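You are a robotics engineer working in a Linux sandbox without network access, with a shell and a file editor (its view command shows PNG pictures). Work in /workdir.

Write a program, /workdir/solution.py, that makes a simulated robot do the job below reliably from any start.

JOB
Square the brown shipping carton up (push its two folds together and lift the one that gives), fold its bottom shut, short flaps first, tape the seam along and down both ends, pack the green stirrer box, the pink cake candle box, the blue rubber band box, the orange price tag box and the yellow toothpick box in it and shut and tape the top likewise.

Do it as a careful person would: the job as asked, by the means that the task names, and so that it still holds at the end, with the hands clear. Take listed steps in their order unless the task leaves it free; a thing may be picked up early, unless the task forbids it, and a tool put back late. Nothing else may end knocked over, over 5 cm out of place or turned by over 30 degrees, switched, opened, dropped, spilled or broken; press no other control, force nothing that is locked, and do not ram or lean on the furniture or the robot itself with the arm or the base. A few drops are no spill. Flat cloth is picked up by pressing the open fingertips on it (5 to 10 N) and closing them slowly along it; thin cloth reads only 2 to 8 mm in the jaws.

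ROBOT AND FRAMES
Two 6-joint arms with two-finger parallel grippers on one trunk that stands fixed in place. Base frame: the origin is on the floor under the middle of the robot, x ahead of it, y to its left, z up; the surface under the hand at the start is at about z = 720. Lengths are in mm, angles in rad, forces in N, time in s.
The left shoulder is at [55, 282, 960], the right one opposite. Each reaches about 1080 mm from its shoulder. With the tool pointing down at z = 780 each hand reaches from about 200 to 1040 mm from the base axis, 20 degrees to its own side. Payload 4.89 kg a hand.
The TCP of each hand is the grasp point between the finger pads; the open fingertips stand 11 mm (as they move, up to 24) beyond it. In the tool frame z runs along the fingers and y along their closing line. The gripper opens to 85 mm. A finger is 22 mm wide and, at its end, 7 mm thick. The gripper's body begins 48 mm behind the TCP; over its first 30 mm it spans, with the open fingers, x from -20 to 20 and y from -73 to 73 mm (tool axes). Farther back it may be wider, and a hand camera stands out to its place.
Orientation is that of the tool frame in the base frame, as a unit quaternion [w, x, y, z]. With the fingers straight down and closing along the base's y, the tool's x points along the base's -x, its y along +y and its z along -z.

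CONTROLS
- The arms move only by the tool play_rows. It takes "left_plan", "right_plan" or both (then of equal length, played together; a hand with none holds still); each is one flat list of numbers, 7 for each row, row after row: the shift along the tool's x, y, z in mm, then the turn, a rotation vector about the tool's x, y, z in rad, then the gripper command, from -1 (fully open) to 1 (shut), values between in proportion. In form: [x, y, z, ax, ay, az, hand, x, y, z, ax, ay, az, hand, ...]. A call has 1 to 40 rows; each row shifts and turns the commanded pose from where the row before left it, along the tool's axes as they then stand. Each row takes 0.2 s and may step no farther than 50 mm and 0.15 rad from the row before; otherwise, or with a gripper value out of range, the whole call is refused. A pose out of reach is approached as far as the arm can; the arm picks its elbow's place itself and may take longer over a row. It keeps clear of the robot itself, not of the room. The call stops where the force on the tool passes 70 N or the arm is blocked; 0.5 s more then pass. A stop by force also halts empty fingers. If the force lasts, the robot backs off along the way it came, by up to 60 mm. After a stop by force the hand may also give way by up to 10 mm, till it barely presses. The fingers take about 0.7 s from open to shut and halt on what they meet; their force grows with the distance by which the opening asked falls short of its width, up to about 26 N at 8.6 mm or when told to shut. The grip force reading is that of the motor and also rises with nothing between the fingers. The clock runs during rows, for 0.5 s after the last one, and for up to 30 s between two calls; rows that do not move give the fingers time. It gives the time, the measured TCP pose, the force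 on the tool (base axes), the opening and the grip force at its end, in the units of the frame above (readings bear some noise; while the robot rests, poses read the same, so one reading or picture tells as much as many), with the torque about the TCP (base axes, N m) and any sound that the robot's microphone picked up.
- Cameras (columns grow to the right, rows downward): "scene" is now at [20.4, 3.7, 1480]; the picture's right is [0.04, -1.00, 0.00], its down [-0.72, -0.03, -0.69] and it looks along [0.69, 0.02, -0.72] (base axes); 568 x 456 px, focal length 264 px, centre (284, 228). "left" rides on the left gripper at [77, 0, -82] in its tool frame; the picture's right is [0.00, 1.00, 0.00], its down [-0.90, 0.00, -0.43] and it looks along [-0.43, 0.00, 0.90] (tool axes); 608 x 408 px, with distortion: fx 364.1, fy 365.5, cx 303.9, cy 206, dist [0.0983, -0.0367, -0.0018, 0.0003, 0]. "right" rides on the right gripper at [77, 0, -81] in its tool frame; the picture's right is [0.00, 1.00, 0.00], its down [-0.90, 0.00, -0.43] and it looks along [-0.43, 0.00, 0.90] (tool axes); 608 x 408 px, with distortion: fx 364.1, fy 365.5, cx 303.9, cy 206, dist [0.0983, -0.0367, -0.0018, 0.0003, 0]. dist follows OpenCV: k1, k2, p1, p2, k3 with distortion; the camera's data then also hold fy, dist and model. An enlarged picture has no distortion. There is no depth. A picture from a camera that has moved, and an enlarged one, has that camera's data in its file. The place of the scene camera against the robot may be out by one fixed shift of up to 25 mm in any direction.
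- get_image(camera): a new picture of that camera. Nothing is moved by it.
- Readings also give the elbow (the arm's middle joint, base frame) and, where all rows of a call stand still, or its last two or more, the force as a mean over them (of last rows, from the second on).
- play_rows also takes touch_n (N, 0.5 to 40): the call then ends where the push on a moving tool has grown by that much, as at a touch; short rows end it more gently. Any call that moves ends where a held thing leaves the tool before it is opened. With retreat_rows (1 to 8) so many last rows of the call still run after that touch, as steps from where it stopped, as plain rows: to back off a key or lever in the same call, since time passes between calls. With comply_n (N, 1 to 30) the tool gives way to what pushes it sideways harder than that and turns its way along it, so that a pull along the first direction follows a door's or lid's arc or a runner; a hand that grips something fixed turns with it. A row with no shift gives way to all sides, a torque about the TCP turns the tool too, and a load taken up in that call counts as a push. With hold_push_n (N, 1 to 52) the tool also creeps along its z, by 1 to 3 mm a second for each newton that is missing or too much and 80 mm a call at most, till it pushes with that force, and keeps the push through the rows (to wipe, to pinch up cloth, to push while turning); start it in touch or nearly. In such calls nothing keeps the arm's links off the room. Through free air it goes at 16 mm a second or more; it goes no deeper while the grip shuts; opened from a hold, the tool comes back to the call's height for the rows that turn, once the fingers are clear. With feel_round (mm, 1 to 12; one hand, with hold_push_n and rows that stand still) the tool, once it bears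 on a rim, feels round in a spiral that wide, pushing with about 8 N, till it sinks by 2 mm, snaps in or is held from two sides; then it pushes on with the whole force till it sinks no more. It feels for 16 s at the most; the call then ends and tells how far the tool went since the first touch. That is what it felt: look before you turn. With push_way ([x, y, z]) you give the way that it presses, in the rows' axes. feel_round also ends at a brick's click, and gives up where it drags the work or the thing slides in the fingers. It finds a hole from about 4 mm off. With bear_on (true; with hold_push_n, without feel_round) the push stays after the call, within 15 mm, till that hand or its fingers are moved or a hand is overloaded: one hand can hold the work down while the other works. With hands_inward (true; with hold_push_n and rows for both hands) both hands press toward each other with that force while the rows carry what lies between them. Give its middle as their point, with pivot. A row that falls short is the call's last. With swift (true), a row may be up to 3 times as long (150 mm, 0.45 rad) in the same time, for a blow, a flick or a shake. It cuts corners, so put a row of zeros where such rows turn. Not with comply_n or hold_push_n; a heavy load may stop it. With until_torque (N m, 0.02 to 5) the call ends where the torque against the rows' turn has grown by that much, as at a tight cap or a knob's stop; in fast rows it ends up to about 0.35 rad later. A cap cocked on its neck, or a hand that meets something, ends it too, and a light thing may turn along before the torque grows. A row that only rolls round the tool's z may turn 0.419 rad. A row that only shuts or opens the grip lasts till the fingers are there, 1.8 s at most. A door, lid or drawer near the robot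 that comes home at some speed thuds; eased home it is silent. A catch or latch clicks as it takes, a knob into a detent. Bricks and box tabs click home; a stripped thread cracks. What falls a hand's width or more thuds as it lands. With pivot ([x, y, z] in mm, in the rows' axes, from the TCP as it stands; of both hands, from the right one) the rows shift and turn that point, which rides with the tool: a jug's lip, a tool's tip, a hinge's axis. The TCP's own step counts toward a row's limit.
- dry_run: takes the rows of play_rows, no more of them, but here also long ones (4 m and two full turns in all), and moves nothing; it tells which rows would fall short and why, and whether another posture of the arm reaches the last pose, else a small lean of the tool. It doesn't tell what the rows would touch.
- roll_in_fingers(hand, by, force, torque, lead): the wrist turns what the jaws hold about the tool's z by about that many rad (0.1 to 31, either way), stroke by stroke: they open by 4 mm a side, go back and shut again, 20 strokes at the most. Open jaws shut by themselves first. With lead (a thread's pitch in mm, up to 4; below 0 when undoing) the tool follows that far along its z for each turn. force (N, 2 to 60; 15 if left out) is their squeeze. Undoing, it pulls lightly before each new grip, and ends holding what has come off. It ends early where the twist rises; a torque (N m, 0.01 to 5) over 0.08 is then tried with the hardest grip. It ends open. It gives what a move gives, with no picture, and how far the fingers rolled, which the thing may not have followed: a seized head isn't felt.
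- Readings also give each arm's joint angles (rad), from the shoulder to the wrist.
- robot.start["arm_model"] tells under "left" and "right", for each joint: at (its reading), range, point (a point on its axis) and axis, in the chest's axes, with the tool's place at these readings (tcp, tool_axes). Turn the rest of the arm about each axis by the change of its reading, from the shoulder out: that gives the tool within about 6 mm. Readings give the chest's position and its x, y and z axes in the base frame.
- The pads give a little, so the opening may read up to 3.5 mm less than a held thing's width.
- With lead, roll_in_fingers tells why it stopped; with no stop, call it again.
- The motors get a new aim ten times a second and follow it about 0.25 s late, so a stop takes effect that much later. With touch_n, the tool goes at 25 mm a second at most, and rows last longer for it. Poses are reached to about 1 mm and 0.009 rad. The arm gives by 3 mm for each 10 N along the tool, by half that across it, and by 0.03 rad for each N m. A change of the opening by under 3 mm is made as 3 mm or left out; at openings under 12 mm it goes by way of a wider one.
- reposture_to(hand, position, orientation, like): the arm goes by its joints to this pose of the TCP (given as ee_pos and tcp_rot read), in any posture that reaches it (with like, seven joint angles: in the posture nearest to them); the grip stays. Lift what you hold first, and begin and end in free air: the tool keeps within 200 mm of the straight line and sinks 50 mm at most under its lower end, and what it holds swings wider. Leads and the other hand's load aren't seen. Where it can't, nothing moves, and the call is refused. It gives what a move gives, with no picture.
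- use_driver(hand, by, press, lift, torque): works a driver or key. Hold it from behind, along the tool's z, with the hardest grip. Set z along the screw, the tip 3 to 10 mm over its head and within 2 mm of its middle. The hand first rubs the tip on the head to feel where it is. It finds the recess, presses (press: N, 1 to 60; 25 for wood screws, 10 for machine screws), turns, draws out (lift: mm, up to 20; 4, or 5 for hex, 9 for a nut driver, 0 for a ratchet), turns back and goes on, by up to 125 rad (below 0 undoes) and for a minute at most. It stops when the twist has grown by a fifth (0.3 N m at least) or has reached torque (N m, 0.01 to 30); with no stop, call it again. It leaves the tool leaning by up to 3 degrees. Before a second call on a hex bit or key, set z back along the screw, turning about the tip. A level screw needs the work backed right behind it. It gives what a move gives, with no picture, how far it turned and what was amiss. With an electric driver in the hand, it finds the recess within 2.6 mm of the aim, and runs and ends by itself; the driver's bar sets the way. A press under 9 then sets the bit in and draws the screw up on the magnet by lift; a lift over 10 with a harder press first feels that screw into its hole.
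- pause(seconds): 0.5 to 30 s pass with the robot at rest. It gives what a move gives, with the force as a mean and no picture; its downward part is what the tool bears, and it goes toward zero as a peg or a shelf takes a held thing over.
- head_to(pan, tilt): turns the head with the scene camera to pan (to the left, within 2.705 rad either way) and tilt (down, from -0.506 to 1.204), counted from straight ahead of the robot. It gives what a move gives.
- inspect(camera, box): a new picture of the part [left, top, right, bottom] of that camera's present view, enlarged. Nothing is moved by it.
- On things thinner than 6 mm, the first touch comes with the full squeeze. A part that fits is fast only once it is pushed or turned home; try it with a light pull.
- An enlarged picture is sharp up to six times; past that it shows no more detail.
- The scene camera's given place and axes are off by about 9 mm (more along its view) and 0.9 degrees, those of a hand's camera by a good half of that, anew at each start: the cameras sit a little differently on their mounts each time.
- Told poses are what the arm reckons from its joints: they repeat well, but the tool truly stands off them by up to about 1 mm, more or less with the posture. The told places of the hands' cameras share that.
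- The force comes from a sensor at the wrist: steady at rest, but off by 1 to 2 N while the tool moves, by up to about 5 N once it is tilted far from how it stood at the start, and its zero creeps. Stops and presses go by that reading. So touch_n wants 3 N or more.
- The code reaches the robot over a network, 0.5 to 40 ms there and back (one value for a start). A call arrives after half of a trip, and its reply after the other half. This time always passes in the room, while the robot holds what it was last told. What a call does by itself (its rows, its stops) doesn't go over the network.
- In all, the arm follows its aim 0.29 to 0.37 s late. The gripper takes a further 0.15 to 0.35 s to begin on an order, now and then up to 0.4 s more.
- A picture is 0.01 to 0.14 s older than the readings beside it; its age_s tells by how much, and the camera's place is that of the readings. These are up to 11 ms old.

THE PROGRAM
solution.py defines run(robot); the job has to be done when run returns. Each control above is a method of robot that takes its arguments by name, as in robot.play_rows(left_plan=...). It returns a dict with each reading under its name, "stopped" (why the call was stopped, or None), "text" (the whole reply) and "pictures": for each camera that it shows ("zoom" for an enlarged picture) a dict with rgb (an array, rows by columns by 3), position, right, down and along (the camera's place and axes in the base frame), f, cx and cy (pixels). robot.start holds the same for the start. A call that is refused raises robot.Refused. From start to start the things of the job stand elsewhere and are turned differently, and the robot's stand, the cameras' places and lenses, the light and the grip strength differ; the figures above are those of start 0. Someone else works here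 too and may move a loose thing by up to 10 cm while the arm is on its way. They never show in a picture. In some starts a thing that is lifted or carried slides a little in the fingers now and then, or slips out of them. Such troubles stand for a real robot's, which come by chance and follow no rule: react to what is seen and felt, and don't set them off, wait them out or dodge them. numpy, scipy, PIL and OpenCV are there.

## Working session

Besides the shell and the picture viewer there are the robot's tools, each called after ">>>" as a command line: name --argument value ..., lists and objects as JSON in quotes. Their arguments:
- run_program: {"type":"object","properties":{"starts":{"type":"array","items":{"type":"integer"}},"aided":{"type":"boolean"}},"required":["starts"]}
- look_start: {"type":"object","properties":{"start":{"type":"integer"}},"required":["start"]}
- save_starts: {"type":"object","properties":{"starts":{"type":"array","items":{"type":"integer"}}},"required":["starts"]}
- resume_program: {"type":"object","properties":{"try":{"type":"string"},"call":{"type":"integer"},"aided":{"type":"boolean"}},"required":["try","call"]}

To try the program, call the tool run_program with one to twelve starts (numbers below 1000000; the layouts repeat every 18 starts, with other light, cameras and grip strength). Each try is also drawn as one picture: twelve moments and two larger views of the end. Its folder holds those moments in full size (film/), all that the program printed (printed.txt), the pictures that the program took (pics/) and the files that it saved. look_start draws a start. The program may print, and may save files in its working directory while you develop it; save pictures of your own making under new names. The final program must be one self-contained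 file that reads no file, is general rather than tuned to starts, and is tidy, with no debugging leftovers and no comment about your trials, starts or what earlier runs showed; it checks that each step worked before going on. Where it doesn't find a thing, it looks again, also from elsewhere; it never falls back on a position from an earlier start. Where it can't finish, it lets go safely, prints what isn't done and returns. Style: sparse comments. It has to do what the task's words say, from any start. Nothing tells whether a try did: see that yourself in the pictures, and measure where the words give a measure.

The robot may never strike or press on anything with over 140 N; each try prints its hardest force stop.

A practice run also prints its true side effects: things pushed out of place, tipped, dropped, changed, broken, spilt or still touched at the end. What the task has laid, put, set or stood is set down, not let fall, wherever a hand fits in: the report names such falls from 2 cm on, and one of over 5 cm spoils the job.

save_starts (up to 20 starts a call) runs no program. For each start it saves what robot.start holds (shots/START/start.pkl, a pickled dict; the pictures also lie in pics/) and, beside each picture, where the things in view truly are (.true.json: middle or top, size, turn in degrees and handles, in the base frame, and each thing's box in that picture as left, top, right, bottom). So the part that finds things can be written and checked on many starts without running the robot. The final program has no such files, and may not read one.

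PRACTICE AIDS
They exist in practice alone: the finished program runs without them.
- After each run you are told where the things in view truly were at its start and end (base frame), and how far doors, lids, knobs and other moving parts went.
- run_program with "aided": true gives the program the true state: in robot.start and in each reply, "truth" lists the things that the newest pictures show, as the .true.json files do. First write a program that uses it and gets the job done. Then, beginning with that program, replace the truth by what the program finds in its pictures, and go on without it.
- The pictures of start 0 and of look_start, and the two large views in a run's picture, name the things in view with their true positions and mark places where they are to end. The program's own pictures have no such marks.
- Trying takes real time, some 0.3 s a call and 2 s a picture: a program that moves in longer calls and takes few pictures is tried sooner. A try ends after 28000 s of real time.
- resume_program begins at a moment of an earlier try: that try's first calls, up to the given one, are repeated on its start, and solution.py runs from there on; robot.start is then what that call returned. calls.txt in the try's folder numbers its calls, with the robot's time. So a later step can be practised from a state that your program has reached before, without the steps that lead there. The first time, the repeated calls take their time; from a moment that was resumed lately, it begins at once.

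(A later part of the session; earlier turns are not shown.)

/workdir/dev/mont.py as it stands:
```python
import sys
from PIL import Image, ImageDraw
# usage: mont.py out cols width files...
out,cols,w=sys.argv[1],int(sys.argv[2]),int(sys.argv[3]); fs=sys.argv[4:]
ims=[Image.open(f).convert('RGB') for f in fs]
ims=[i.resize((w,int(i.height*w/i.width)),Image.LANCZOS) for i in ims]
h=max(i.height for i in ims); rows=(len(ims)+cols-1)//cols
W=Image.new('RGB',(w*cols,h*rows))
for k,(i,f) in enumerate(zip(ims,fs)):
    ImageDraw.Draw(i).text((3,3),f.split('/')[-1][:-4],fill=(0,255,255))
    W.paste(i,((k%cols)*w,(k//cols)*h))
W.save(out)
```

View /tmp/m.png

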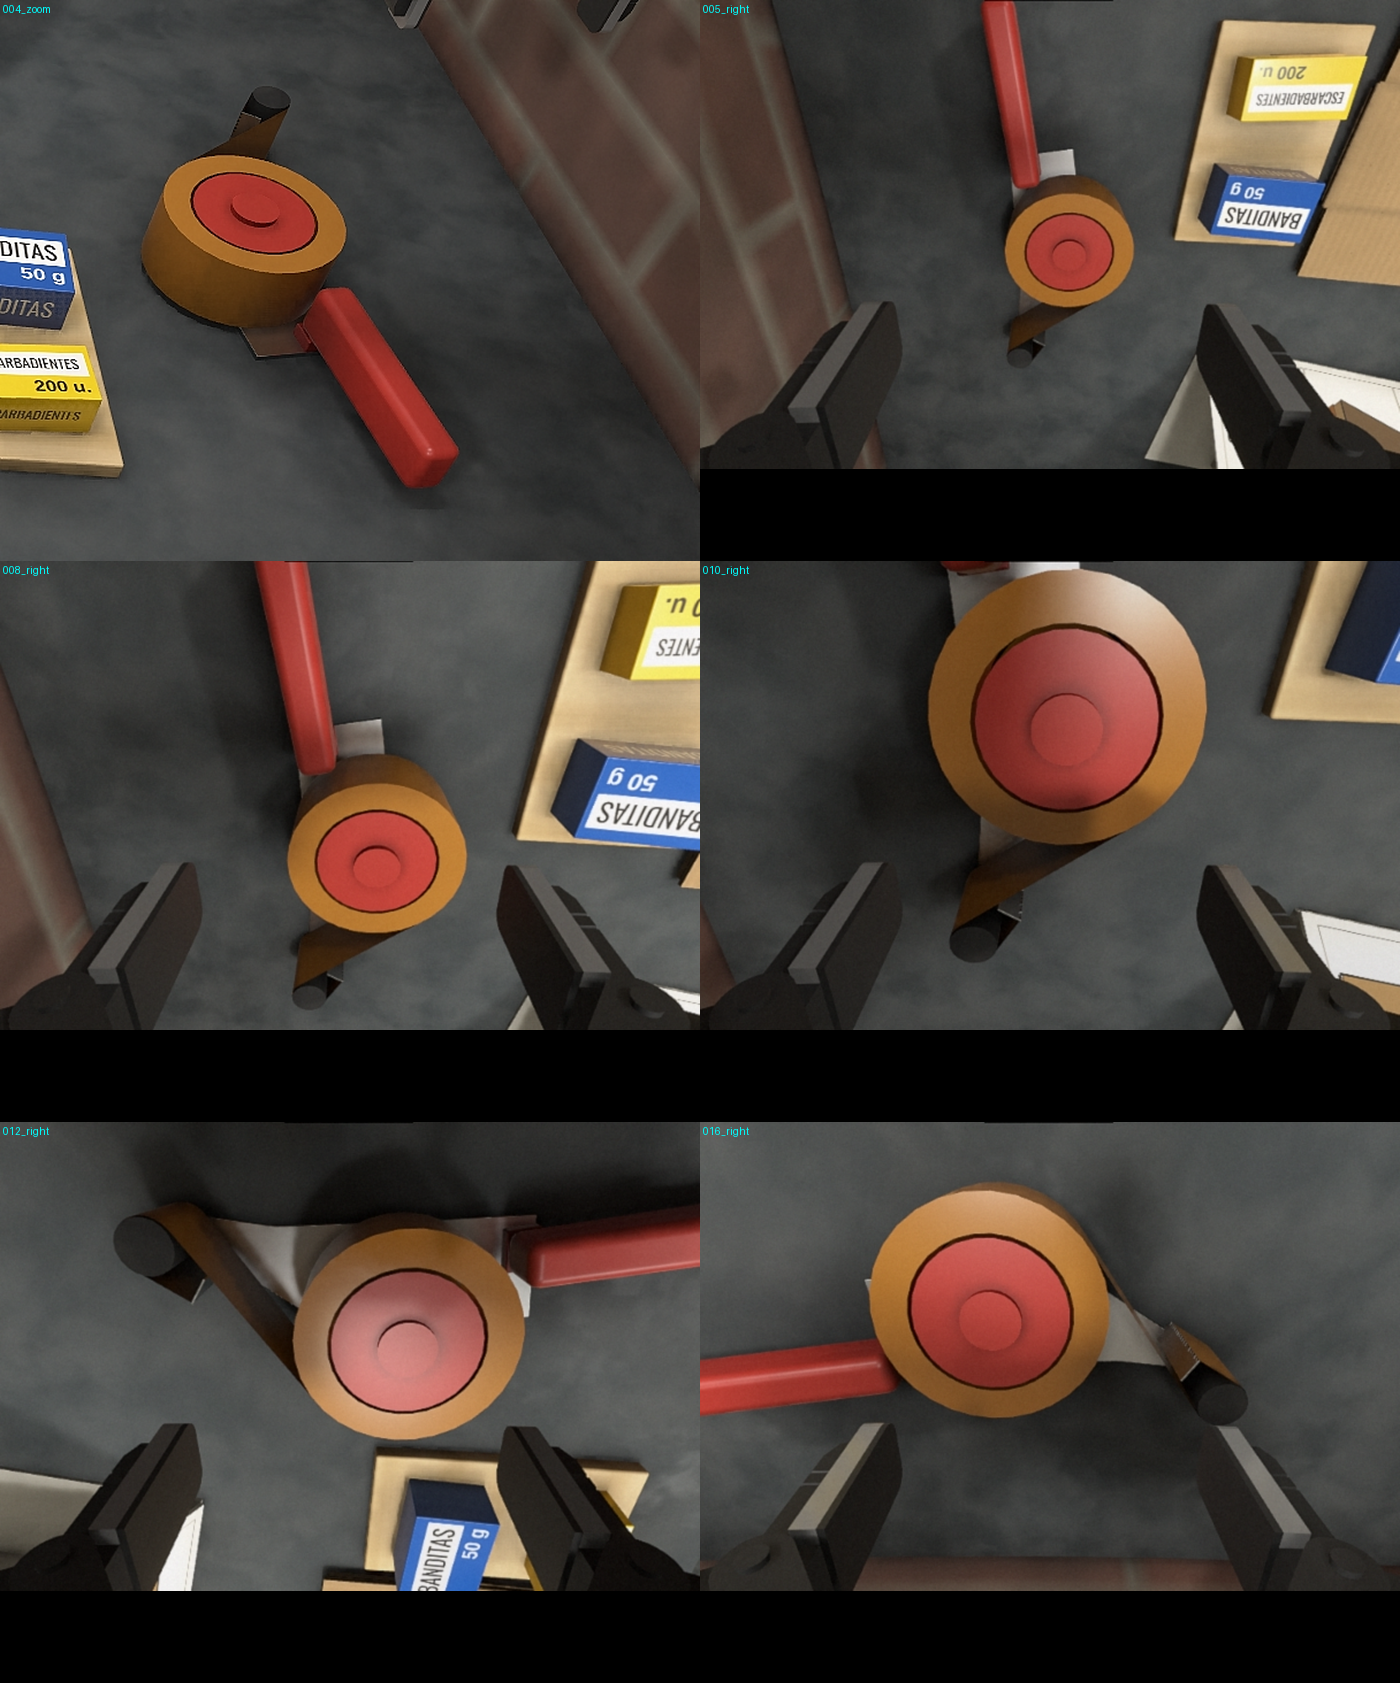

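```bash
cd /workdir; cat > dev/base.py <<'E'
import numpy as np, time, json
import cv2
from scipy.spatial.transform import Rotation as Rot
np.set_printoptions(precision=1, suppress=True, linewidth=200)
def q2R(q): return Rot.from_quat([q[1],q[2],q[3],q[0]]).as_matrix()
DOWN=np.diag([-1.,1,-1])
def Rz(a): return Rot.from_euler('z',a,degrees=True).as_matrix()
def Ry(a): return Rot.from_euler('y',a,degrees=True).as_matrix()
def Rx(a): return Rot.from_euler('x',a,degrees=True).as_matrix()
def V(*a): return np.array(a,float)
HANDS=('left','right')
class Bot:
    def __init__(s,robot):
        s.robot=robot; s.r=robot.start; s.n=0
        if 'left_ee_pos' not in s.r: s.r=robot.pause(seconds=0.5)
        s.g={h:float(np.clip(1-2*s.r[h+'_finger_gap']/85,-1,1)) for h in HANDS}
        s.cmd={h:s.meas(h) for h in HANDS}
    def meas(s,h): return np.array(s.r[h+'_ee_pos']),q2R(s.r[h+'_tcp_rot'])
    def F(s,h): return np.array(s.r[h+'_contact_force'])
    def show(s,tag=''):
        print(tag,'t=%.1f'%s.r['t'],'stop',s.r['stopped'],' | '.join('%s p%s F%s gap %.1f'%(h[0],s.meas(h)[0],s.F(h),s.r[h+'_finger_gap']) for h in HANDS))
    def play(s,paths,**kw):
        n=max(len(p) for p in paths.values())
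        for a in range(0,n,40):
            plans={}
            for h,path in paths.items():
                p,R=s.cmd[h]; rows=[]
                for i in range(a,min(n,a+40)):
                    p1,R1,g=path[min(i,len(path)-1)]
                    rows+=list(R.T@(p1-p))+list(Rot.from_matrix(R.T@R1).as_rotvec())+[g]
                    p,R=p1,R1
                s.cmd[h]=(p,R); s.g[h]=g
                plans[h+'_plan']=[round(float(x),5) for x in rows]
            s.r=s.robot.play_rows(**plans,**kw); s.n+=1
            if s.r['stopped']:
                for h in paths: s.cmd[h]=s.meas(h)
                return s.r['stopped']
    def seg(s,a,b,n):
        w=Rot.from_matrix(a[1].T@b[1]).as_rotvec()
        return [(a[0]+(b[0]-a[0])*i/n,a[1]@Rot.from_rotvec(w*i/n).as_matrix(),b[2]) for i in range(1,n+1)]
    def steps(s,a,b,v,w):
        return max(1,int(np.ceil(max(np.linalg.norm(b[0]-a[0])/v,Rot.from_matrix(a[1].T@b[1]).magnitude()/w))))
    def move(s,left=None,right=None,v=35,w=0.14,**kw):
        way={h:(x if isinstance(x,list) else [x]) for h,x in (('left',left),('right',right)) if x is not None}
        cur={h:s.cmd[h]+(s.g[h],) for h in way}; paths={h:[] for h in way}
        for i in range(max(len(x) for x in way.values())):
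            nxt={}
            for h,x in way.items():
                t=list(x[min(i,len(x)-1)])+[None,None]
                nxt[h]=(cur[h][0] if t[0] is None else np.array(t[0],float),cur[h][1] if t[1] is None else t[1],cur[h][2] if t[2] is None else t[2])
            n=max(s.steps(cur[h],nxt[h],v,w) for h in way)
            for h in way: paths[h]+=s.seg(cur[h],nxt[h],n)
            cur=nxt
        return s.play(paths,**kw)
    def grip(s,left=None,right=None):
        return s.play({h:[s.cmd[h]+(g,)] for h,g in (('left',left),('right',right)) if g is not None})
    def truth(s,cam='scene',box=None,only='carton'):
        r=s.robot.inspect(camera=cam,box=box) if box else s.robot.get_image(camera=cam)
        T=r.get('truth',[])
        T=T['things'] if isinstance(T,dict) else T
        out={t['name'].replace('brown shipping ',''):t for t in T}
        if only:
            print('   truth:','; '.join('%s %s%s'%(k.replace('carton ',''),[int(x) for x in t.get('centre',t.get('top'))],(' @%.0f'%t['now']) if 'now' in t else ' y%.0f t%s'%(t['yaw'],t.get('tilt'))) for k,t in out.items() if only in k))
        return out
def G(gap): return 1-2*gap/85.
E
cat > dev/e.py <<'E'
def run(robot):
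    b=Bot(robot)
    # hand geometry seen from the other hand
    Rr=np.array([[0,0,1],[1,0,0],[0,1,0]]).T*1.0   # x up, y +x, z +y
    b.move(left=([650,200,950],DOWN),right=([650,-100,950],Rx(-25)@Rr)); b.show()
    robot.get_image(camera='right')
    b.grip(left=G(50)); b.show(); robot.get_image(camera='right')
    b.grip(left=1); b.show(); robot.get_image(camera='right')
    b.move(left=([650,200,950],Rz(90)@DOWN)); robot.get_image(camera='right')
    b.grip(left=G(50)); robot.get_image(camera='right')
    b.grip(left=-1); robot.get_image(camera='right')
    b.move(right=([820,-500,880],Rz(-60)@DOWN),left=([650,400,800],DOWN,1)); b.show()
    b.move(right=([890,-500,850],Rz(-60)@DOWN)); b.show()
    r=robot.get_image(camera='right'); print(r['truth'])
    robot.inspect(camera='right',box=[200,60,450,230])
    # contact test
    b.move(left=([650,400,735],),v=5,touch_n=4); b.show('touch'); print(b.r['text'][:300])
    for i in range(3):
        b.move(left=(b.cmd['left'][0]-V(0,0,2),)); b.show('down2')
    for i in range(3):
        b.move(left=(None,)); b.show('still')
    b.r=robot.pause(seconds=1); b.show('pause')
    b.move(right=([820,-500,900],)); b.show('other')
    b.move(left=(b.cmd['left'][0]+V(0,0,26),)); b.show('up26'); print(b.cmd['left'][0])
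    print(b.r.keys())
    print(robot.dry_run(left_plan=[0,0,-30,0,0,0,1]))
E
cat dev/base.py dev/e.py > solution.py
```

```text
(no output)
```

>>> run_program --starts '[0]' --aided true

```text
start 0: the program ran to its end; ended at 29 s after 27 calls; force stops 0; side effects: none; picture: runs/003_start0/film.png
truly, at the start (base frame, mm): brown shipping carton middle [739.0, 10.0, 722.0], turned -96.0 degrees; green stirrer box middle [625.0, 222.0, 747.0], turned -92.0 degrees; brown shipping carton inside top [695.0, 14.0, 793.0], turned -96.0 degrees; pink cake candle box middle [710.0, 222.0, 745.0], turned -86.0 degrees; blue rubber band box middle [755.0, -306.0, 749.0], turned -96.0 degrees; orange price tag box middle [792.0, 222.0, 746.0], turned -93.0 degrees; yellow toothpick box middle [665.0, -302.0, 747.0], turned -90.0 degrees; long goods board middle [750.0, 222.0, 730.0], turned -90.0 degrees; short goods board middle [713.0, -304.0, 726.0], turned -93.0 degrees; brown shipping carton right bottom flap middle [640.0, -156.0, 724.0], turned to -0.0 degrees (shut 90.0, open 0.0); brown shipping carton back wall middle [726.0, -129.0, 731.0], turned to 178.0 degrees (shut 90.0, open 0.0); brown shipping carton back bottom flap middle [640.0, -121.0, 731.0], turned to 0.0 degrees (shut 90.0, open 0.0); rubber ball middle [875.0, 222.0, 754.0], turned -90.0 degrees; brown shipping carton back top flap middle [812.0, -138.0, 731.0], turned to 0.0 degrees (shut 90.0, open 0.0); brown shipping carton left bottom flap middle [661.0, 53.0, 728.0], turned to 0.0 degrees (shut 90.0, open 0.0); brown shipping carton left wall middle [743.0, 45.0, 728.0], turned to 2.0 degrees (shut 90.0, open 0.0)
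truly, at the end (base frame, mm): brown shipping carton middle [739.0, 10.0, 722.0], turned -96.0 degrees; green stirrer box middle [625.0, 222.0, 747.0], turned -92.0 degrees; brown shipping carton inside top [695.0, 14.0, 793.0], turned -96.0 degrees; pink cake candle box middle [710.0, 222.0, 745.0], turned -86.0 degrees; blue rubber band box middle [755.0, -306.0, 749.0], turned -96.0 degrees; orange price tag box middle [792.0, 222.0, 746.0], turned -93.0 degrees; yellow toothpick box middle [665.0, -302.0, 747.0], turned -90.0 degrees; red tape gun middle [758.0, -478.0, 749.0], turned 8.0 degrees; long goods board middle [750.0, 222.0, 730.0], turned -90.0 degrees; short goods board middle [713.0, -304.0, 726.0], turned -93.0 degrees; rubber ball middle [875.0, 222.0, 754.0], turned -90.0 degrees; lid left corner tab middle [525.0, 647.0, 644.0], turned to -0.0 degrees (shut 85.0, open 0.0); brown shipping carton left bottom flap middle [661.0, 53.0, 728.0], turned to 0.0 degrees (shut 90.0, open 0.0); brown shipping carton left wall middle [743.0, 45.0, 728.0], turned to 2.0 degrees (shut 90.0, open 0.0); lid front flap middle [382.0, 640.0, 639.0], turned to 9.6 degrees (shut 74.0, open 0.0); lid front flap middle [381.0, 642.0, 644.0], turned to 16.5 degrees (shut 74.0, open 0.0)
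truly, parts that move: brown shipping carton right bottom flap turns from 90 (shut) to 0 (open) degrees: -0 at the start, -0 to -0 on the way, -0 at the end; brown shipping carton back wall turns from 90 (shut) to 0 (open) degrees: 178 at the start, 178 to 178 on the way, 178 at the end; brown shipping carton back bottom flap turns from 90 (shut) to 0 (open) degrees: 0 at the start, 0 to 0 on the way, 0 at the end; brown shipping carton back top flap turns from 90 (shut) to 0 (open) degrees: 0 at the start, 0 to 0 on the way, 0 at the end; brown shipping carton left bottom flap turns from 90 (shut) to 0 (open) degrees: 0 at the start, 0 to 0 on the way, 0 at the end; brown shipping carton left wall turns from 90 (shut) to 0 (open) degrees: 2 at the start, 2 to 2 on the way, 2 at the end; brown shipping carton front bottom flap turns from 90 (shut) to 0 (open) degrees: 0 at the start, 0 to 0 on the way, 0 at the end; brown shipping carton front top flap turns from 90 (shut) to 0 (open) degrees: 0 at the start, 0 to 0 on the way, 0 at the end
 [118.0, 45.0, 30.0], 'yaw': -92.0, 'tilt': 0, 'foot_top_z': [732.0, 762.0]}, {'name': 'brown shipping carton inside', 'top': [695.0, 14.0, 793.0], 'size': [198.0, 128.0], 'yaw': -96.0}, {'name': 'pink cake candle box', 'centre': [710.0, 222.0, 745.0], 'size': [100.0, 50.0, 26.0], 'yaw': -86.0, 'tilt': 0, 'foot_top_z': [732.0, 758.0]}, {'name': 'blue rubber band box', 'centre': [755.0, -306.0, 749.0], 'size': [75.0, 52.0, 34.0], 'yaw': -96.0, 'tilt': 0, 'foot_top_z': [732.0, 766.0]}, {'name': 'orange price tag box', 'centre': [792.0, 222.0, 746.0], 'size': [82.0, 40.0, 28.0], 'yaw': -93.0, 'tilt': 0, 'foot_top_z': [732.0, 760.0]}, {'name': 'yellow toothpick box', 'centre': [665.0, -302.0, 747.0], 'size': [75.0, 42.0, 30.0], 'yaw': -90.0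, 'tilt': 0, 'foot_top_z': [732.0, 762.0]}, {'name': 'red tape gun', 'centre': [758.0, -478.0, 749.0], 'size': [307.0, 125.0, 58.0], 'yaw': 8.0, 'tilt': 0, 'foot_top_z': [720.0, 778.0], 'handles': [[668.0, -509.0, 749.0]]}, {'name': 'long goods board', 'centre': [750.0, 222.0, 730.0], 'size': [150.0, 330.0, 20.0], 'yaw': -90.0, 'tilt': 0, 'foot_top_z': [720.0, 740.0]}, {'name': 'short goods board', 'centre': [713.0, -304.0, 726.0], 'size': [110.0, 180.0, 12.0], 'yaw': -93.0, 'tilt': 0, 'foot_top_z': [720.0, 732.0]}, {'name': 'rubber ball', 'centre': [875.0, 222.0, 754.0], 'size': [45.0, 45.0, 45.0], 'yaw': -90.0, 'tilt': 0, 'foot_top_z': [732.0, 777.0]}, {'name': 'lid left corner tab', 'centre': [525.0, 647.0, 644.0], 'handles': [[516.0, 633.0, 642.0]], 'moves': 'turns', 'axis': [-0.93, 0.23, -0.27], 'pivot': [523.0, 664.0, 644.0], 'now': -0.0, 'shut_open': [85.0, 0.0]}, {'name': 'brown shipping carton left bottom flap', 'centre': [661.0, 53.0, 728.0], 'handles': [[631.0, 33.0, 729.0]], 'moves': 'turns', 'axis': [-0.1, -0.99, 0.03], 'pivot': [696.0, 49.0, 728.0], 'now': 0.0, 'shut_open': [90.0, 0.0]}, {'name': 'brown shipping carton left wall', 'centre': [743.0, 45.0, 728.0], 'moves': 'turns', 'axis': [-1.0, 0.1, 0.0], 'pivot': [736.0, -25.0, 729.0], 'now': 2.0, 'shut_open': [90.0, 0.0]}, {'name': 'lid front flap', 'centre': [382.0, 640.0, 639.0], 'handles': [[383.0, 620.0, 642.0]], 'moves': 'turns', 'axis': [-1.0, -0.04, 0.0], 'pivot': [381.0, 670.0, 633.0], 'now': 9.6, 'shut_open': [74.0, 0.0]}, {'name': 'lid front flap', 'centre': [381.0, 642.0, 644.0], 'handles': [[382.0, 622.0, 650.0]], 'moves': 'turns', 'axis': [-1.0, -0.03, 0.0], 'pivot': [380.0, 671.0, 636.0], 'now': 16.5, 'shut_open': [74.0, 0.0]}], 'pictures': {}}
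```

```bash
cd /workdir; d=$(ls -d runs/* | tail -1); cut -c1-330 $d/printed.txt; ls $d/pics/*.png
```

```text
 t=3.4 stop None l p[649.3 201.  950.3] F[-0.1  1.   0.9] gap 85.2 | r p[649.9 -99.7 950.6] F[1.  0.1 0. ] gap 85.2
 t=4.9 stop None l p[649.3 201.  950.2] F[0.1 1.  0.8] gap 50.4 | r p[650.3 -99.7 950.2] F[0.6 0.4 0.2] gap 85.2
 t=6.6 stop None l p[649.3 201.  950.2] F[0.3 1.2 1. ] gap 0.0 | r p[650.3 -99.8 950.2] F[0.4 0.5 0.2] gap 85.2
 t=15.6 stop None l p[648.9 400.7 800.5] F[-0.4 -0.3 -0.6] gap 0.0 | r p[ 819.2 -500.6  880.2] F[ 0.5  0.3 -0.5] gap 85.2
 t=16.8 stop None l p[648.9 400.6 800.4] F[ 0.2 -0.1 -0.6] gap 0.0 | r p[ 889.8 -500.1  850.6] F[0.4 0.5 0.2] gap 85.2
[{'name': 'brown shipping carton', 'centre': [739.0, 10.0, 722.0], 'size': [210.0, 101.0, 4.0], 'yaw': -96.0, 'tilt': 0, 'foot_top_z': [720.0, 723.0]}, {'name': 'green stirrer box', 'centre': [625.0, 222.0, 747.0], 'size': [118.0, 45.0, 30.0], 'yaw': -92.0, 'tilt': 0, 'foot_top_z': [732.0, 762.0]}, {'name': 'brown shipping carto
touch t=20.1 stop stopped in row 13 (left hand): the force on the tool changed by as much as was asked; the commanded pose now lies on the row's line, as far along as the tool got l p[649.3 400.5 743.8] F[-0.2 -0.8  2.1] gap 0.0 | r p[ 889.6 -500.4  850.2] F[0.6 0.4 0.1] gap 85.2
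t: 20.1
left_ee_pos: [649.3, 400.5, 743.8]
left_tcp_rot: [-0.002, -0.002, 1.0, -0.002]
left_contact_force: [-0.2, -0.8, 2.1]
left_moment: [0.08, 0.02, 0.0]
left_finger_gap: 0.0
left_finger_force: 20.3
left_joint angles: [-0.197, 0.621, 0.0, 1.901, 2.517, 1.569, -0.194]
left_elbow: [303.9, 462.1, 130
down2 t=20.9 stop None l p[649.3 400.4 743.7] F[-1.4 -0.6  5.9] gap 0.0 | r p[ 889.5 -500.4  850.3] F[0.5 0.3 0.2] gap 85.2
down2 t=21.8 stop None l p[649.3 400.4 743.7] F[-3.1 -0.9 10.8] gap 0.0 | r p[ 889.4 -500.4  850.4] F[0.  0.4 0.2] gap 85.2
down2 t=22.6 stop None l p[649.3 400.4 743.7] F[-4.3 -0.9 15.4] gap 0.0 | r p[ 889.3 -500.5  850.5] F[ 0.6  0.6 -0.2] gap 85.2
still t=23.4 stop None l p[649.3 400.4 743.7] F[-4.3 -0.8 15.7] gap 0.0 | r p[ 889.3 -500.5  850.5] F[ 0.4  0.3 -0.1] gap 85.2
still t=24.2 stop None l p[649.3 400.4 743.7] F[-4.3 -0.7 15.7] gap 0.0 | r p[ 889.3 -500.5  850.5] F[0.  0.5 0.2] gap 85.2
still t=25.1 stop None l p[649.3 400.4 743.7] F[-4.2 -0.8 15.6] gap 0.0 | r p[ 889.3 -500.5  850.5] F[0.3 0.5 0.2] gap 85.2
pause t=26.6 stop None l p[649.3 400.4 743.7] F[-4.4 -0.8 15.5] gap 0.0 | r p[ 889.3 -500.5  850.5] F[0.2 0.9 0.2] gap 85.2
other t=27.8 stop None l p[649.3 400.4 743.7] F[-4.3 -0.9 15.3] gap 0.0 | r p[ 819.1 -500.2  900. ] F[ 0.3  0.4 -0.1] gap 85.2
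up26 t=28.6 stop None l p[649.2 400.8 763.9] F[ 0.6 -0.4 -0.2] gap 0.0 | r p[ 819.2 -500.2  900.3] F[ 0.1  0.6 -0.5] gap 85.2
[649.3 400.5 763.8]
dict_keys(['stopped', 'text', 't', 'left_ee_pos', 'left_tcp_rot', 'left_contact_force', 'left_moment', 'left_finger_gap', 'left_finger_force', 'left_joint angles', 'left_elbow', 'right_ee_pos', 'right_tcp_rot', 'right_contact_force', 'right_moment', 'right_finger_gap', 'right_finger_force', 'right_joint angles', 'right_elbow', "
{'stopped': None, 'text': 'every row is in reach', 'every row is in reach': '', 'truth': [{'name': 'brown shipping carton', 'centre': [739.0, 10.0, 722.0], 'size': [210.0, 101.0, 4.0], 'yaw': -96.0, 'tilt': 0, 'foot_top_z': [720.0, 723.0]}, {'name': 'green stirrer box', 'centre': [625.0, 222.0, 747.0], 'size': [118.0, 45.0, 30.0
runs/003_start0/pics/000_left.png
runs/003_start0/pics/000_right.png
runs/003_start0/pics/000_scene.png
runs/003_start0/pics/002_right.png
runs/003_start0/pics/004_right.png
runs/003_start0/pics/007_right.png
runs/003_start0/pics/009_right.png
runs/003_start0/pics/011_right.png
runs/003_start0/pics/014_right.png
runs/003_start0/pics/017_right.png
runs/003_start0/pics/018_zoom.png
```

```bash
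cd /workdir/runs/003_start0/pics; python3 ../../../dev/mont.py /tmp/m.png 2 608 002_right.png 004_right.png 007_right.png 009_right.png 017_right.png 018_zoom.png
```

```text
(no output)
```

View /tmp/m.png

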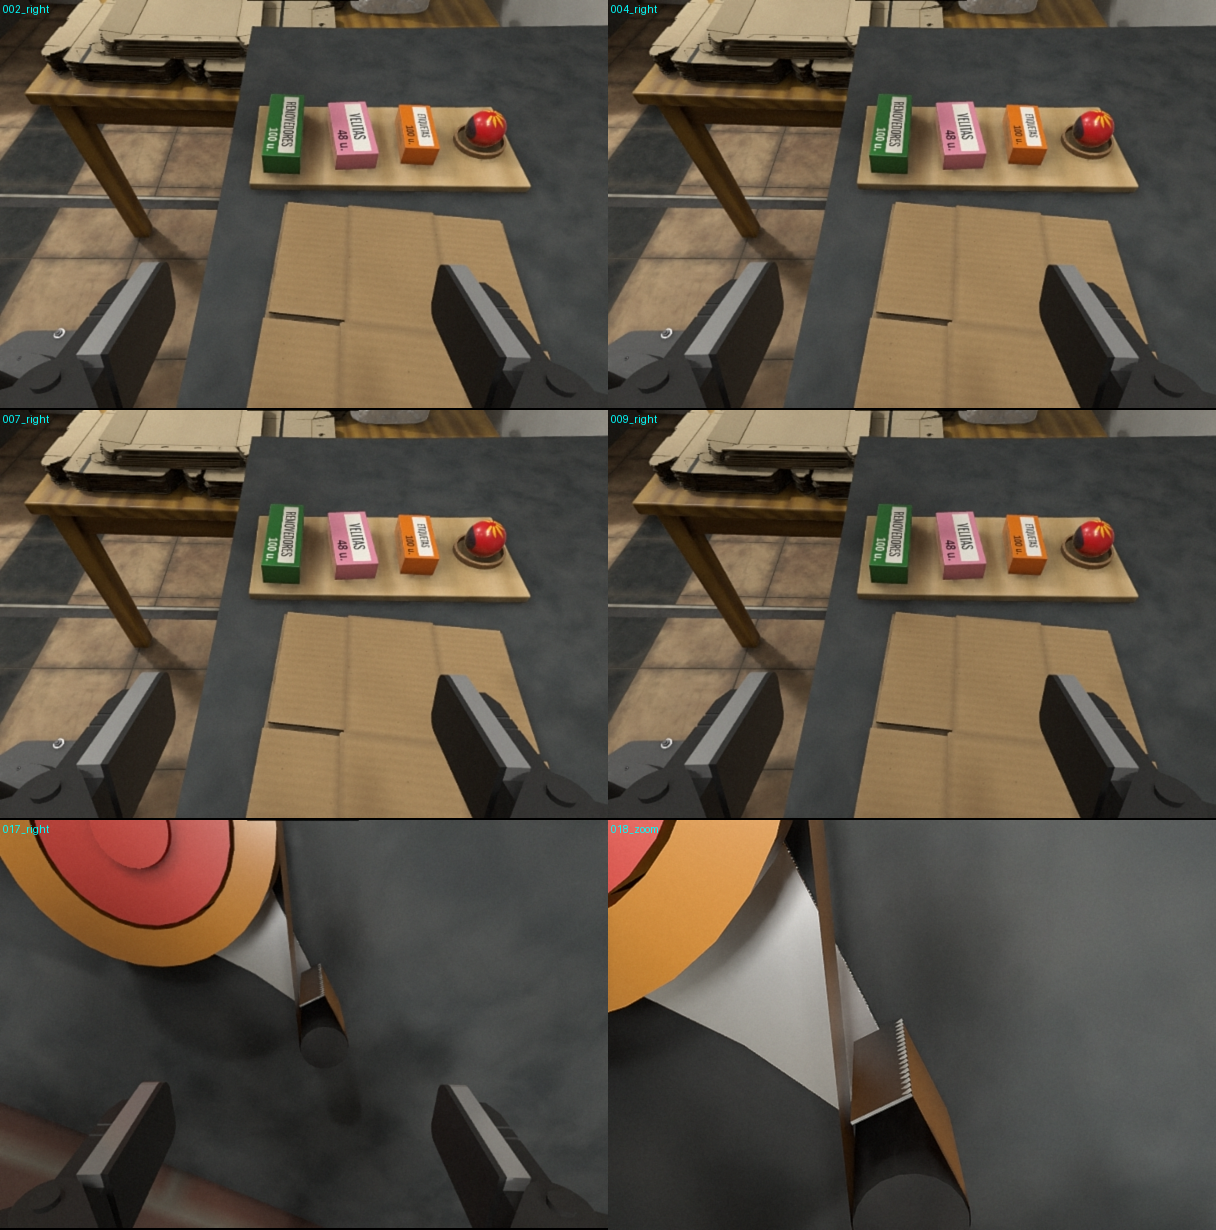

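```bash
cd /workdir; cat > dev/cam.py <<'E'
import numpy as np, json, cv2
from PIL import Image
def load(f):
    f=f[:-4] if f.endswith('.png') else f
    c=json.load(open(f+'.json')); c['rgb']=np.array(Image.open(f+'.png').convert('RGB')); return c
def proj(c,P):
    P=np.asarray(P,float)-np.array(c['position']); z=P@np.array(c['along'])
    x=P@np.array(c['right'])/z; y=P@np.array(c['down'])/z
    if c.get('dist') is not None:
        k1,k2,p1,p2,k3=c['dist']; r2=x*x+y*y; k=1+r2*(k1+r2*(k2+r2*k3))
        x,y=x*k+2*p1*x*y+p2*(r2+2*x*x), y*k+p1*(r2+2*y*y)+2*p2*x*y
    return np.stack([c['cx']+c['f']*x,c['cy']+c.get('fy',c['f'])*y],-1)
def ray(c,u,v):
    K=np.array([[c['f'],0,c['cx']],[0,c.get('fy',c['f']),c['cy']],[0,0,1]])
    x,y=cv2.undistortPoints(np.array([[[u,v]]],float),K,np.array(c.get('dist',[0]*5),float))[0,0]
    return np.array(c['along'])+x*np.array(c['right'])+y*np.array(c['down'])
def back(c,u,v,z):
    d=ray(c,u,v); p=np.array(c['position']); return p+d*(z-p[2])/d[2]
def rect(c,o,ex,ey,xr,yr,s=3,grid=10):
    X,Y=np.meshgrid(np.arange(xr[0],xr[1],1/s),np.arange(yr[1],yr[0],-1/s))
    uv=proj(c,np.array(o)+X[...,None]*np.array(ex)+Y[...,None]*np.array(ey)).astype(np.float32)
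    im=cv2.remap(c['rgb'],uv[...,0]-.5,uv[...,1]-.5,cv2.INTER_CUBIC)
    if grid:
        o2=im.copy()
        for x in range(int(np.ceil(xr[0]/grid))*grid,xr[1],grid):
            u=int((x-xr[0])*s); cv2.line(o2,(u,0),(u,im.shape[0]),(0,255,255) if x%(5*grid)==0 else (200,200,200),1)
        for y in range(int(np.ceil(yr[0]/grid))*grid,yr[1],grid):
            v=int((yr[1]-y)*s); cv2.line(o2,(0,v),(im.shape[1],v),(0,255,255) if y%(5*grid)==0 else (200,200,200),1)
        im=cv2.addWeighted(im,.75,o2,.25,0)
        for x in range(int(np.ceil(xr[0]/grid/5))*grid*5,xr[1],grid*5): cv2.putText(im,str(x),(int((x-xr[0])*s),12),0,.4,(0,255,255))
        for y in range(int(np.ceil(yr[0]/grid/5))*grid*5,yr[1],grid*5): cv2.putText(im,str(y),(0,int((yr[1]-y)*s)),0,.4,(0,255,255))
    return im
E
python3 - <<'E'
import sys; sys.path.insert(0,'dev')
from cam import *
a=np.radians(8); ex=[np.cos(a),np.sin(a),0]; ey=[-np.sin(a),np.cos(a),0]
g=lambda im:(255*(im/255.)**0.7).astype(np.uint8)
A=rect(load('runs/002_start0/pics/008_right'),[758,-478,764],ex,ey,(-170,170),(-75,75),3.5)
B=rect(load('runs/002_start0/pics/016_right'),[758,-478,773],ex,ey,(-170,170),(-75,75),3.5)
C=rect(load('runs/003_start0/pics/017_right'),[758,-478,773],ex,ey,(85,170),(-55,15),7)
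D=rect(load('runs/002_start0/pics/012_right'),[758,-478,773],ex,ey,(85,170),(-55,15),7)
Image.fromarray(g(np.vstack([A,B,np.hstack([C,D])]))).save('/tmp/m.png')
E
```

```text
(no output)
```

View /tmp/m.png

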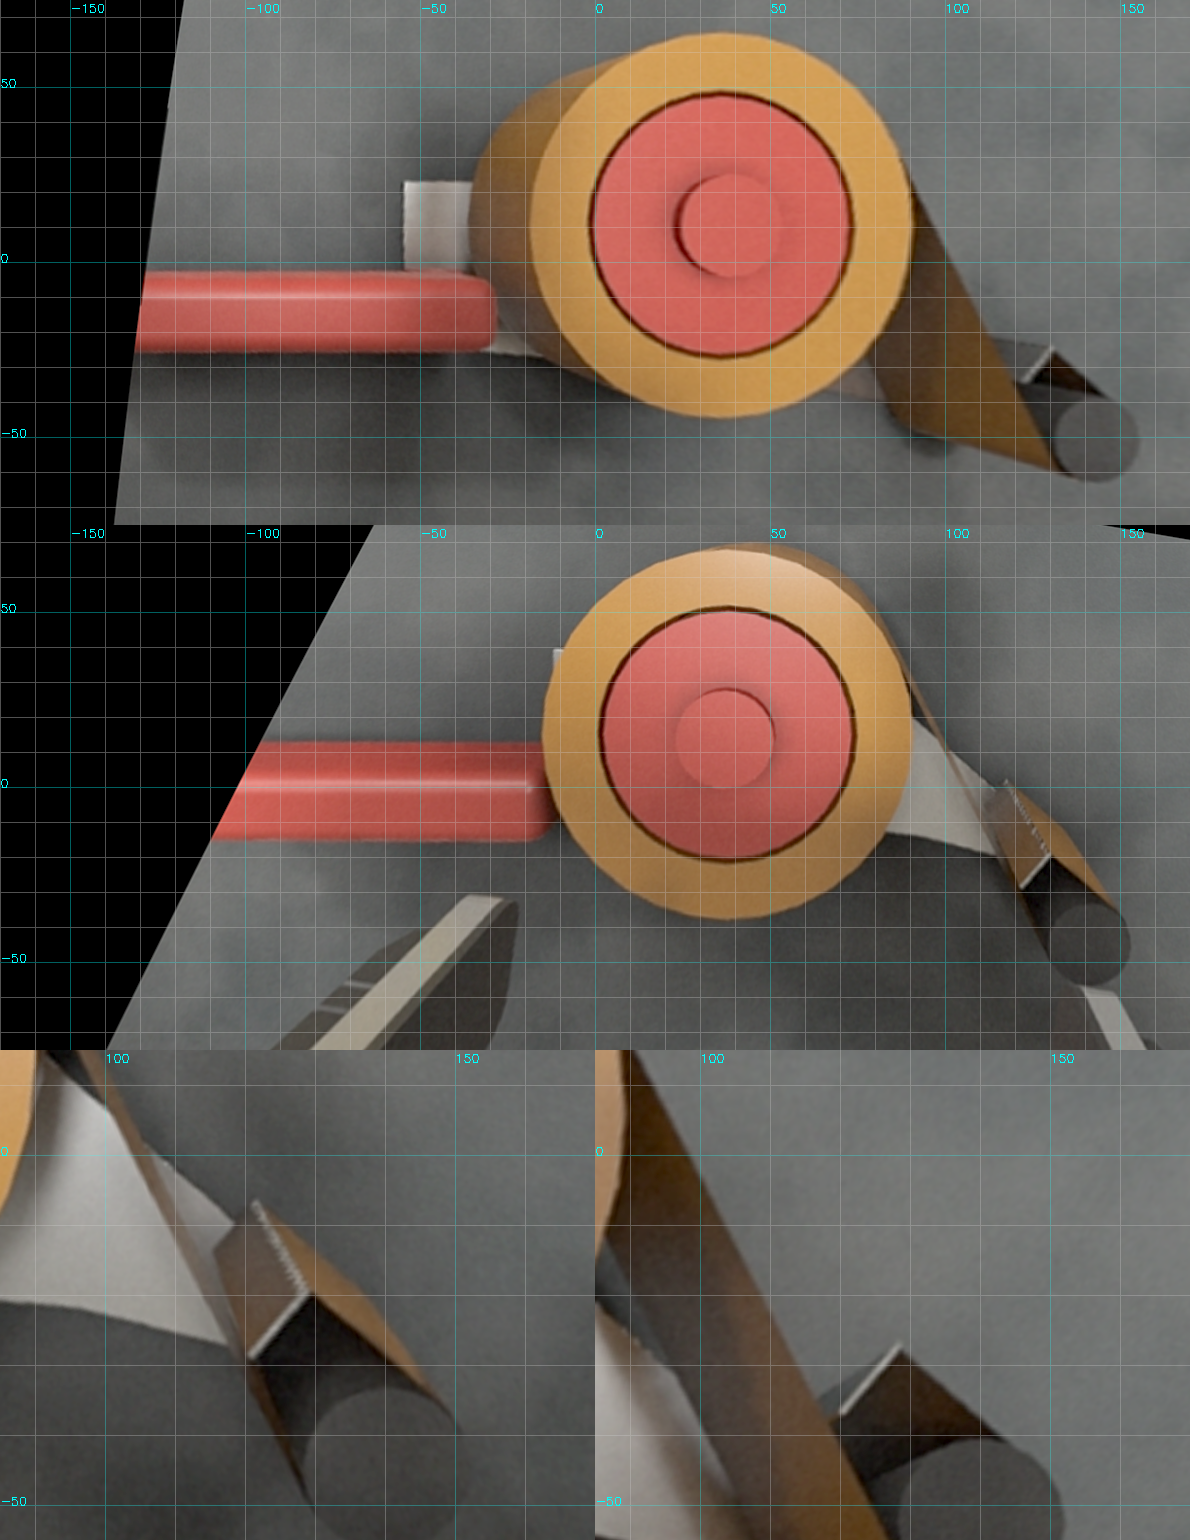

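```bash
cd /workdir; cat >> dev/base.py <<'E'
def tip(p,R,d=23.7): return (np.array(p,float)-R[:,2]*d,R)
def done(): print('\n'*5+' '*3000)
E
cat > dev/e.py <<'E'
def run(robot):
    b=Bot(robot)
    BOX=[220,150,380,280]
    # slide: middle of the flat carton
    c=V(731.7,-59.6,0)
    b.move(right=([c[0],c[1],760],Rz(-6)@DOWN),left=([740,160,900],Rx(-25)@DOWN,1))
    b.move(right=([c[0],c[1],728],),v=10,touch_n=6); b.show('press')
    z=b.cmd['right'][0][2]-1
    b.move(right=[([c[0],c[1],z],),([740,-50,z],DOWN)],v=5,w=0.03); b.show('slid')
    b.move(right=[([740,-50,800],),([740,-240,820],Rx(10)@DOWN,1)]); b.truth(box=BOX)
    RL=Rx(-25)@DOWN; RR=Rx(10)@DOWN
    b.move(left=[tip([740,137,770],RL),tip([740,137,724],RL)],right=[tip([740,-236,770],RR),tip([740,-236,722.5],RR)],v=20); b.show('down')
    b.truth(box=BOX)
    b.move(left=tip([740,131,724],RL),right=tip([740,-231,722.5],RR),v=5); b.show('in')
    for y in (-229,-227,-225,-223):
        b.move(right=tip([740,y,722.5],RR)); b.show('y%d'%y); b.truth(box=BOX,only='wall')
        if abs(b.F('right')[1])>12: break
    y0=y
    for th in (5,10,20,30,45,60,75,90):
        a=np.radians(th)
        b.move(right=tip([740,y0+140*(1-np.cos(a)),722.5+140*np.sin(a)-min(th,20)*0.5],RR),v=10); b.show('th%d'%th)
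        if th in (10,30,60,90): b.truth(box=BOX,only='wall')
    p=b.cmd['right'][0]
    b.move(right=(p+V(0,-40,0),),v=10); b.show('back'); b.truth(box=BOX)
    b.move(right=(p+V(0,-140,30),),v=20); b.show('back'); b.truth(box=BOX)
    b.r=robot.pause(seconds=3); b.truth(box=BOX)
    done()
E
cat dev/base.py dev/e.py > solution.py
```

```text
(no output)
```

>>> run_program --starts '[0]' --aided true

```text
start 0: the program ran to its end; ended at 32 s after 34 calls; force stops 0; side effects: goods left is still touched; picture: runs/004_start0/film.png
truly, at the start (base frame, mm): brown shipping carton middle [739.0, 10.0, 722.0], turned -96.0 degrees; green stirrer box middle [625.0, 222.0, 747.0], turned -92.0 degrees; brown shipping carton inside top [695.0, 14.0, 793.0], turned -96.0 degrees; pink cake candle box middle [710.0, 222.0, 745.0], turned -86.0 degrees; blue rubber band box middle [755.0, -306.0, 749.0], turned -96.0 degrees; orange price tag box middle [792.0, 222.0, 746.0], turned -93.0 degrees; yellow toothpick box middle [665.0, -302.0, 747.0], turned -90.0 degrees; long goods board middle [750.0, 222.0, 730.0], turned -90.0 degrees; short goods board middle [713.0, -304.0, 726.0], turned -93.0 degrees; brown shipping carton right bottom flap middle [640.0, -156.0, 724.0], turned to -0.0 degrees (shut 90.0, open 0.0); brown shipping carton back wall middle [726.0, -129.0, 731.0], turned to 178.0 degrees (shut 90.0, open 0.0); brown shipping carton back bottom flap middle [640.0, -121.0, 731.0], turned to 0.0 degrees (shut 90.0, open 0.0); rubber ball middle [875.0, 222.0, 754.0], turned -90.0 degrees; brown shipping carton back top flap middle [812.0, -138.0, 731.0], turned to 0.0 degrees (shut 90.0, open 0.0); brown shipping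 carton left bottom flap middle [661.0, 53.0, 728.0], turned to 0.0 degrees (shut 90.0, open 0.0); brown shipping carton left wall middle [743.0, 45.0, 728.0], turned to 2.0 degrees (shut 90.0, open 0.0)
truly, at the end (base frame, mm): brown shipping carton middle [740.0, 29.0, 722.0], turned -93.0 degrees; green stirrer box middle [626.0, 219.0, 747.0], turned -92.0 degrees; brown shipping carton inside top [695.0, 32.0, 793.0], turned -93.0 degrees; pink cake candle box middle [711.0, 220.0, 745.0], turned -86.0 degrees; blue rubber band box middle [754.0, -300.0, 749.0], turned -97.0 degrees; orange price tag box middle [793.0, 220.0, 746.0], turned -93.0 degrees; yellow toothpick box middle [665.0, -302.0, 747.0], turned -90.0 degrees; long goods board middle [751.0, 220.0, 730.0], turned -90.0 degrees; brown shipping carton left wall middle [741.0, 64.0, 728.0], turned to 2.0 degrees (shut 90.0, open 0.0); brown shipping carton left bottom flap middle [659.0, 69.0, 728.0], turned to 0.0 degrees (shut 90.0, open 0.0); brown shipping carton left top flap middle [824.0, 60.0, 728.0], turned to 0.0 degrees (shut 90.0, open 0.0); brown shipping carton front bottom flap middle [653.0, 34.0, 722.0], turned to 0.0 degrees (shut 90.0, open 0.0); brown shipping carton front top flap middle [826.0, 25.0, 722.0], turned to 0.0 degrees (shut 90.0, open 0.0); rubber ball middle [876.0, 220.0, 754.0], turned -90.0 degrees; short goods board middle [713.0, -304.0, 726.0], turned -93.0 degrees; brown shipping carton right wall middle [731.0, -146.0, 724.0], turned to 2.0 degrees (shut 90.0, open 0.0)
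truly, parts that move: brown shipping carton right bottom flap turns from 90 (shut) to 0 (open) degrees: -0 at the start, -0 to -0 on the way, -0 at the end; brown shipping carton back wall turns from 90 (shut) to 0 (open) degrees: 178 at the start, 178 to 178 on the way, 178 at the end; brown shipping carton back bottom flap turns from 90 (shut) to 0 (open) degrees: 0 at the start, 0 to 0 on the way, 0 at the end; brown shipping carton back top flap turns from 90 (shut) to 0 (open) degrees: 0 at the start, 0 to 0 on the way, 0 at the end; brown shipping carton left bottom flap turns from 90 (shut) to 0 (open) degrees: 0 at the start, 0 to 0 on the way, 0 at the end; brown shipping carton left wall turns from 90 (shut) to 0 (open) degrees: 2 at the start, 2 to 2 on the way, 2 at the end; brown shipping carton front bottom flap turns from 90 (shut) to 0 (open) degrees: 0 at the start, 0 to 0 on the way, 0 at the end; brown shipping carton front top flap turns from 90 (shut) to 0 (open) degrees: 0 at the start, 0 to 0 on the way, 0 at the end
```

```bash
cd /workdir; cat > dev/last.sh <<'E'
#!/bin/bash
# last.sh [cols width pattern] : print the newest try's log and make a montage of its pictures
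cd /workdir; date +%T; d=${D:-$(ls -d runs/* | tail -1)}; echo $d; grep -v '^ *$' $d/printed.txt | sed 's/stop None //; s/the force on the tool changed by as much as was asked.*tool got/TOUCH/' | cut -c1-${CW:-420}; tail -1 $d/calls.txt
fs=$(ls $d/pics/*${3:-}.png | grep -v /000_ | tail -${N:-12})
[ -n "$fs" ] && python3 dev/mont.py /tmp/m.png ${1:-4} ${2:-380} $fs
E
chmod +x dev/last.sh; dev/last.sh
```

```text
15:52:30
runs/004_start0
press t=4.4 stop stopped in row 4 (right hand): TOUCH l p[739.7 160.5 900.2] F[-0.4  0.3 -0.3] gap 0.0 | r p[731.7 -60.2 743.1] F[0.3 0.9 1.6] gap 85.2
slid t=6.0 l p[739.6 160.5 900.3] F[-0.1  0.5 -0.2] gap 0.0 | r p[740.2 -49.7 743. ] F[-1.3 -0.8  2.8] gap 85.2
   truth: carton [742, 14, 722] y-94 t0; inside [697, 17, 793] y-94 tNone; back wall [733, -126, 731] @178; right bottom flap [649, -155, 724] @-0; back top flap [819, -131, 731] @0; back bottom flap [647, -120, 731] @0; left wall [744, 49, 728] @2; left bottom flap [662, 54, 728] @0
down t=10.7 l p[739.6 148.3 752.4] F[-2.9 -0.1 14.5] gap 0.0 | r p[ 740.1 -239.8  750.2] F[-0.5  0.9 12.6] gap 0.0
   truth: carton [741, 16, 722] y-93 t0; inside [697, 19, 793] y-93 tNone; left wall [743, 51, 728] @2; back wall [733, -124, 731] @178; left bottom flap [661, 56, 728] @0; right bottom flap [649, -154, 724] @-0; left top flap [826, 47, 728] @0; back top flap [819, -128, 731] @0; back bottom flap [647, -119, 731] @0
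in t=11.8 l p[740.3 146.  752.2] F[-0.6  9.2 14.5] gap 0.0 | r p[ 740.8 -234.8  750.2] F[ 1.4  1.1 10. ] gap 0.0
y-229 t=12.6 l p[740.3 145.9 752.2] F[-0.4  8.4 14.3] gap 0.0 | r p[ 740.8 -232.5  749.7] F[0.7 1.8 9.7] gap 0.0
   truth: left wall [742, 58, 728] @2; back wall [733, -117, 731] @178
y-227 t=13.4 l p[740.3 145.8 752.2] F[-0.7  8.3 14.6] gap 0.0 | r p[ 740.8 -230.7  749.3] F[1.9 1.2 7.6] gap 0.0
   truth: left wall [741, 59, 728] @2; back wall [733, -115, 730] @178
y-225 t=14.3 l p[740.3 145.7 752.2] F[-0.6  8.2 14.3] gap 0.0 | r p[ 740.6 -229.   748.8] F[1.7 0.5 7. ] gap 0.0
   truth: left wall [741, 61, 729] @2; back wall [733, -114, 730] @178
y-223 t=15.2 l p[740.3 145.6 752.2] F[-0.8  8.1 14.7] gap 0.0 | r p[ 740.4 -226.8  748.4] F[0.9 0.8 5.2] gap 0.0
   truth: left wall [741, 63, 729] @2; back wall [733, -112, 730] @178
th5 t=16.0 l p[740.3 145.5 752.2] F[-1.  8. 15.] gap 0.0 | r p[ 739.4 -225.9  754.8] F[ 0.7  0.2 -0.9] gap 0.0
th10 t=16.9 l p[740.4 145.5 752.2] F[-2.2  7.  14.7] gap 0.0 | r p[ 739.7 -224.6  764.7] F[ 1.   0.7 -0.2] gap 0.0
   truth: left wall [741, 64, 728] @2; back wall [733, -110, 731] @178
th20 t=17.9 l p[740.4 145.4 752.2] F[-2.3  7.1 15. ] gap 0.0 | r p[ 739.6 -218.5  783.9] F[ 0.3  0.8 -0.7] gap 0.0
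th30 t=19.1 l p[740.5 145.3 752.2] F[-1.9  6.1 14.6] gap 0.0 | r p[ 739.6 -208.5  805.8] F[ 0.7  0.2 -0.7] gap 0.0
   truth: left wall [741, 64, 728] @2; back wall [733, -110, 731] @178
th45 t=20.6 l p[740.5 145.2 752.2] F[-1.9  6.1 14.6] gap 0.0 | r p[ 740.1 -186.3  834.8] F[ 0.5  0.1 -0.7] gap 0.0
th60 t=22.0 l p[740.6 145.1 752.2] F[-1.6  5.7 14.5] gap 0.0 | r p[ 738.8 -157.4  857.3] F[0.8 0.9 0.1] gap 0.0
   truth: left wall [741, 64, 728] @2; back wall [733, -110, 731] @178
th75 t=23.5 l p[740.6 145.  752.2] F[-1.7  5.4 14.9] gap 0.0 | r p[ 739.5 -123.7  871.4] F[ 0.1  0.2 -0.9] gap 0.0
th90 t=25.0 l p[740.6 144.7 752.1] F[-1.6  5.4 14.7] gap 0.0 | r p[739.5 -87.6 876.4] F[ 0.1  0.3 -0.5] gap 0.0
   truth: left wall [741, 64, 728] @2; back wall [733, -110, 731] @178
back t=26.5 l p[740.7 144.6 752.1] F[-1.1  5.7 14.7] gap 0.0 | r p[ 739.6 -126.9  875.7] F[ 0.7  0.8 -0.5] gap 0.0
   truth: carton [740, 29, 722] y-93 t0; inside [695, 32, 793] y-93 tNone; left wall [741, 64, 728] @2; left bottom flap [659, 69, 728] @0; left top flap [824, 60, 728] @0; front bottom flap [653, 34, 722] @0; back wall [733, -110, 731] @178; front top flap [826, 25, 722] @0; back top flap [819, -115, 731] @0
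back t=28.4 l p[740.7 144.5 752.1] F[-1.1  5.5 14.8] gap 0.0 | r p[ 739.1 -227.   905.8] F[ 0.3  0.4 -0.9] gap 0.0
   truth: carton [740, 29, 722] y-93 t0; inside [695, 32, 793] y-93 tNone; left wall [741, 64, 728] @2; left bottom flap [659, 69, 728] @0; left top flap [824, 60, 728] @0; front bottom flap [653, 34, 722] @0; front top flap [826, 25, 722] @0; back wall [733, -110, 731] @178
   truth: carton [740, 29, 722] y-93 t0; inside [695, 32, 793] y-93 tNone; left wall [741, 64, 728] @2; left bottom flap [659, 69, 728] @0; left top flap [824, 60, 728] @0; front bottom flap [653, 34, 722] @0; front top flap [826, 25, 722] @0; back wall [733, -110, 731] @178
34 32.0 s inspect
```

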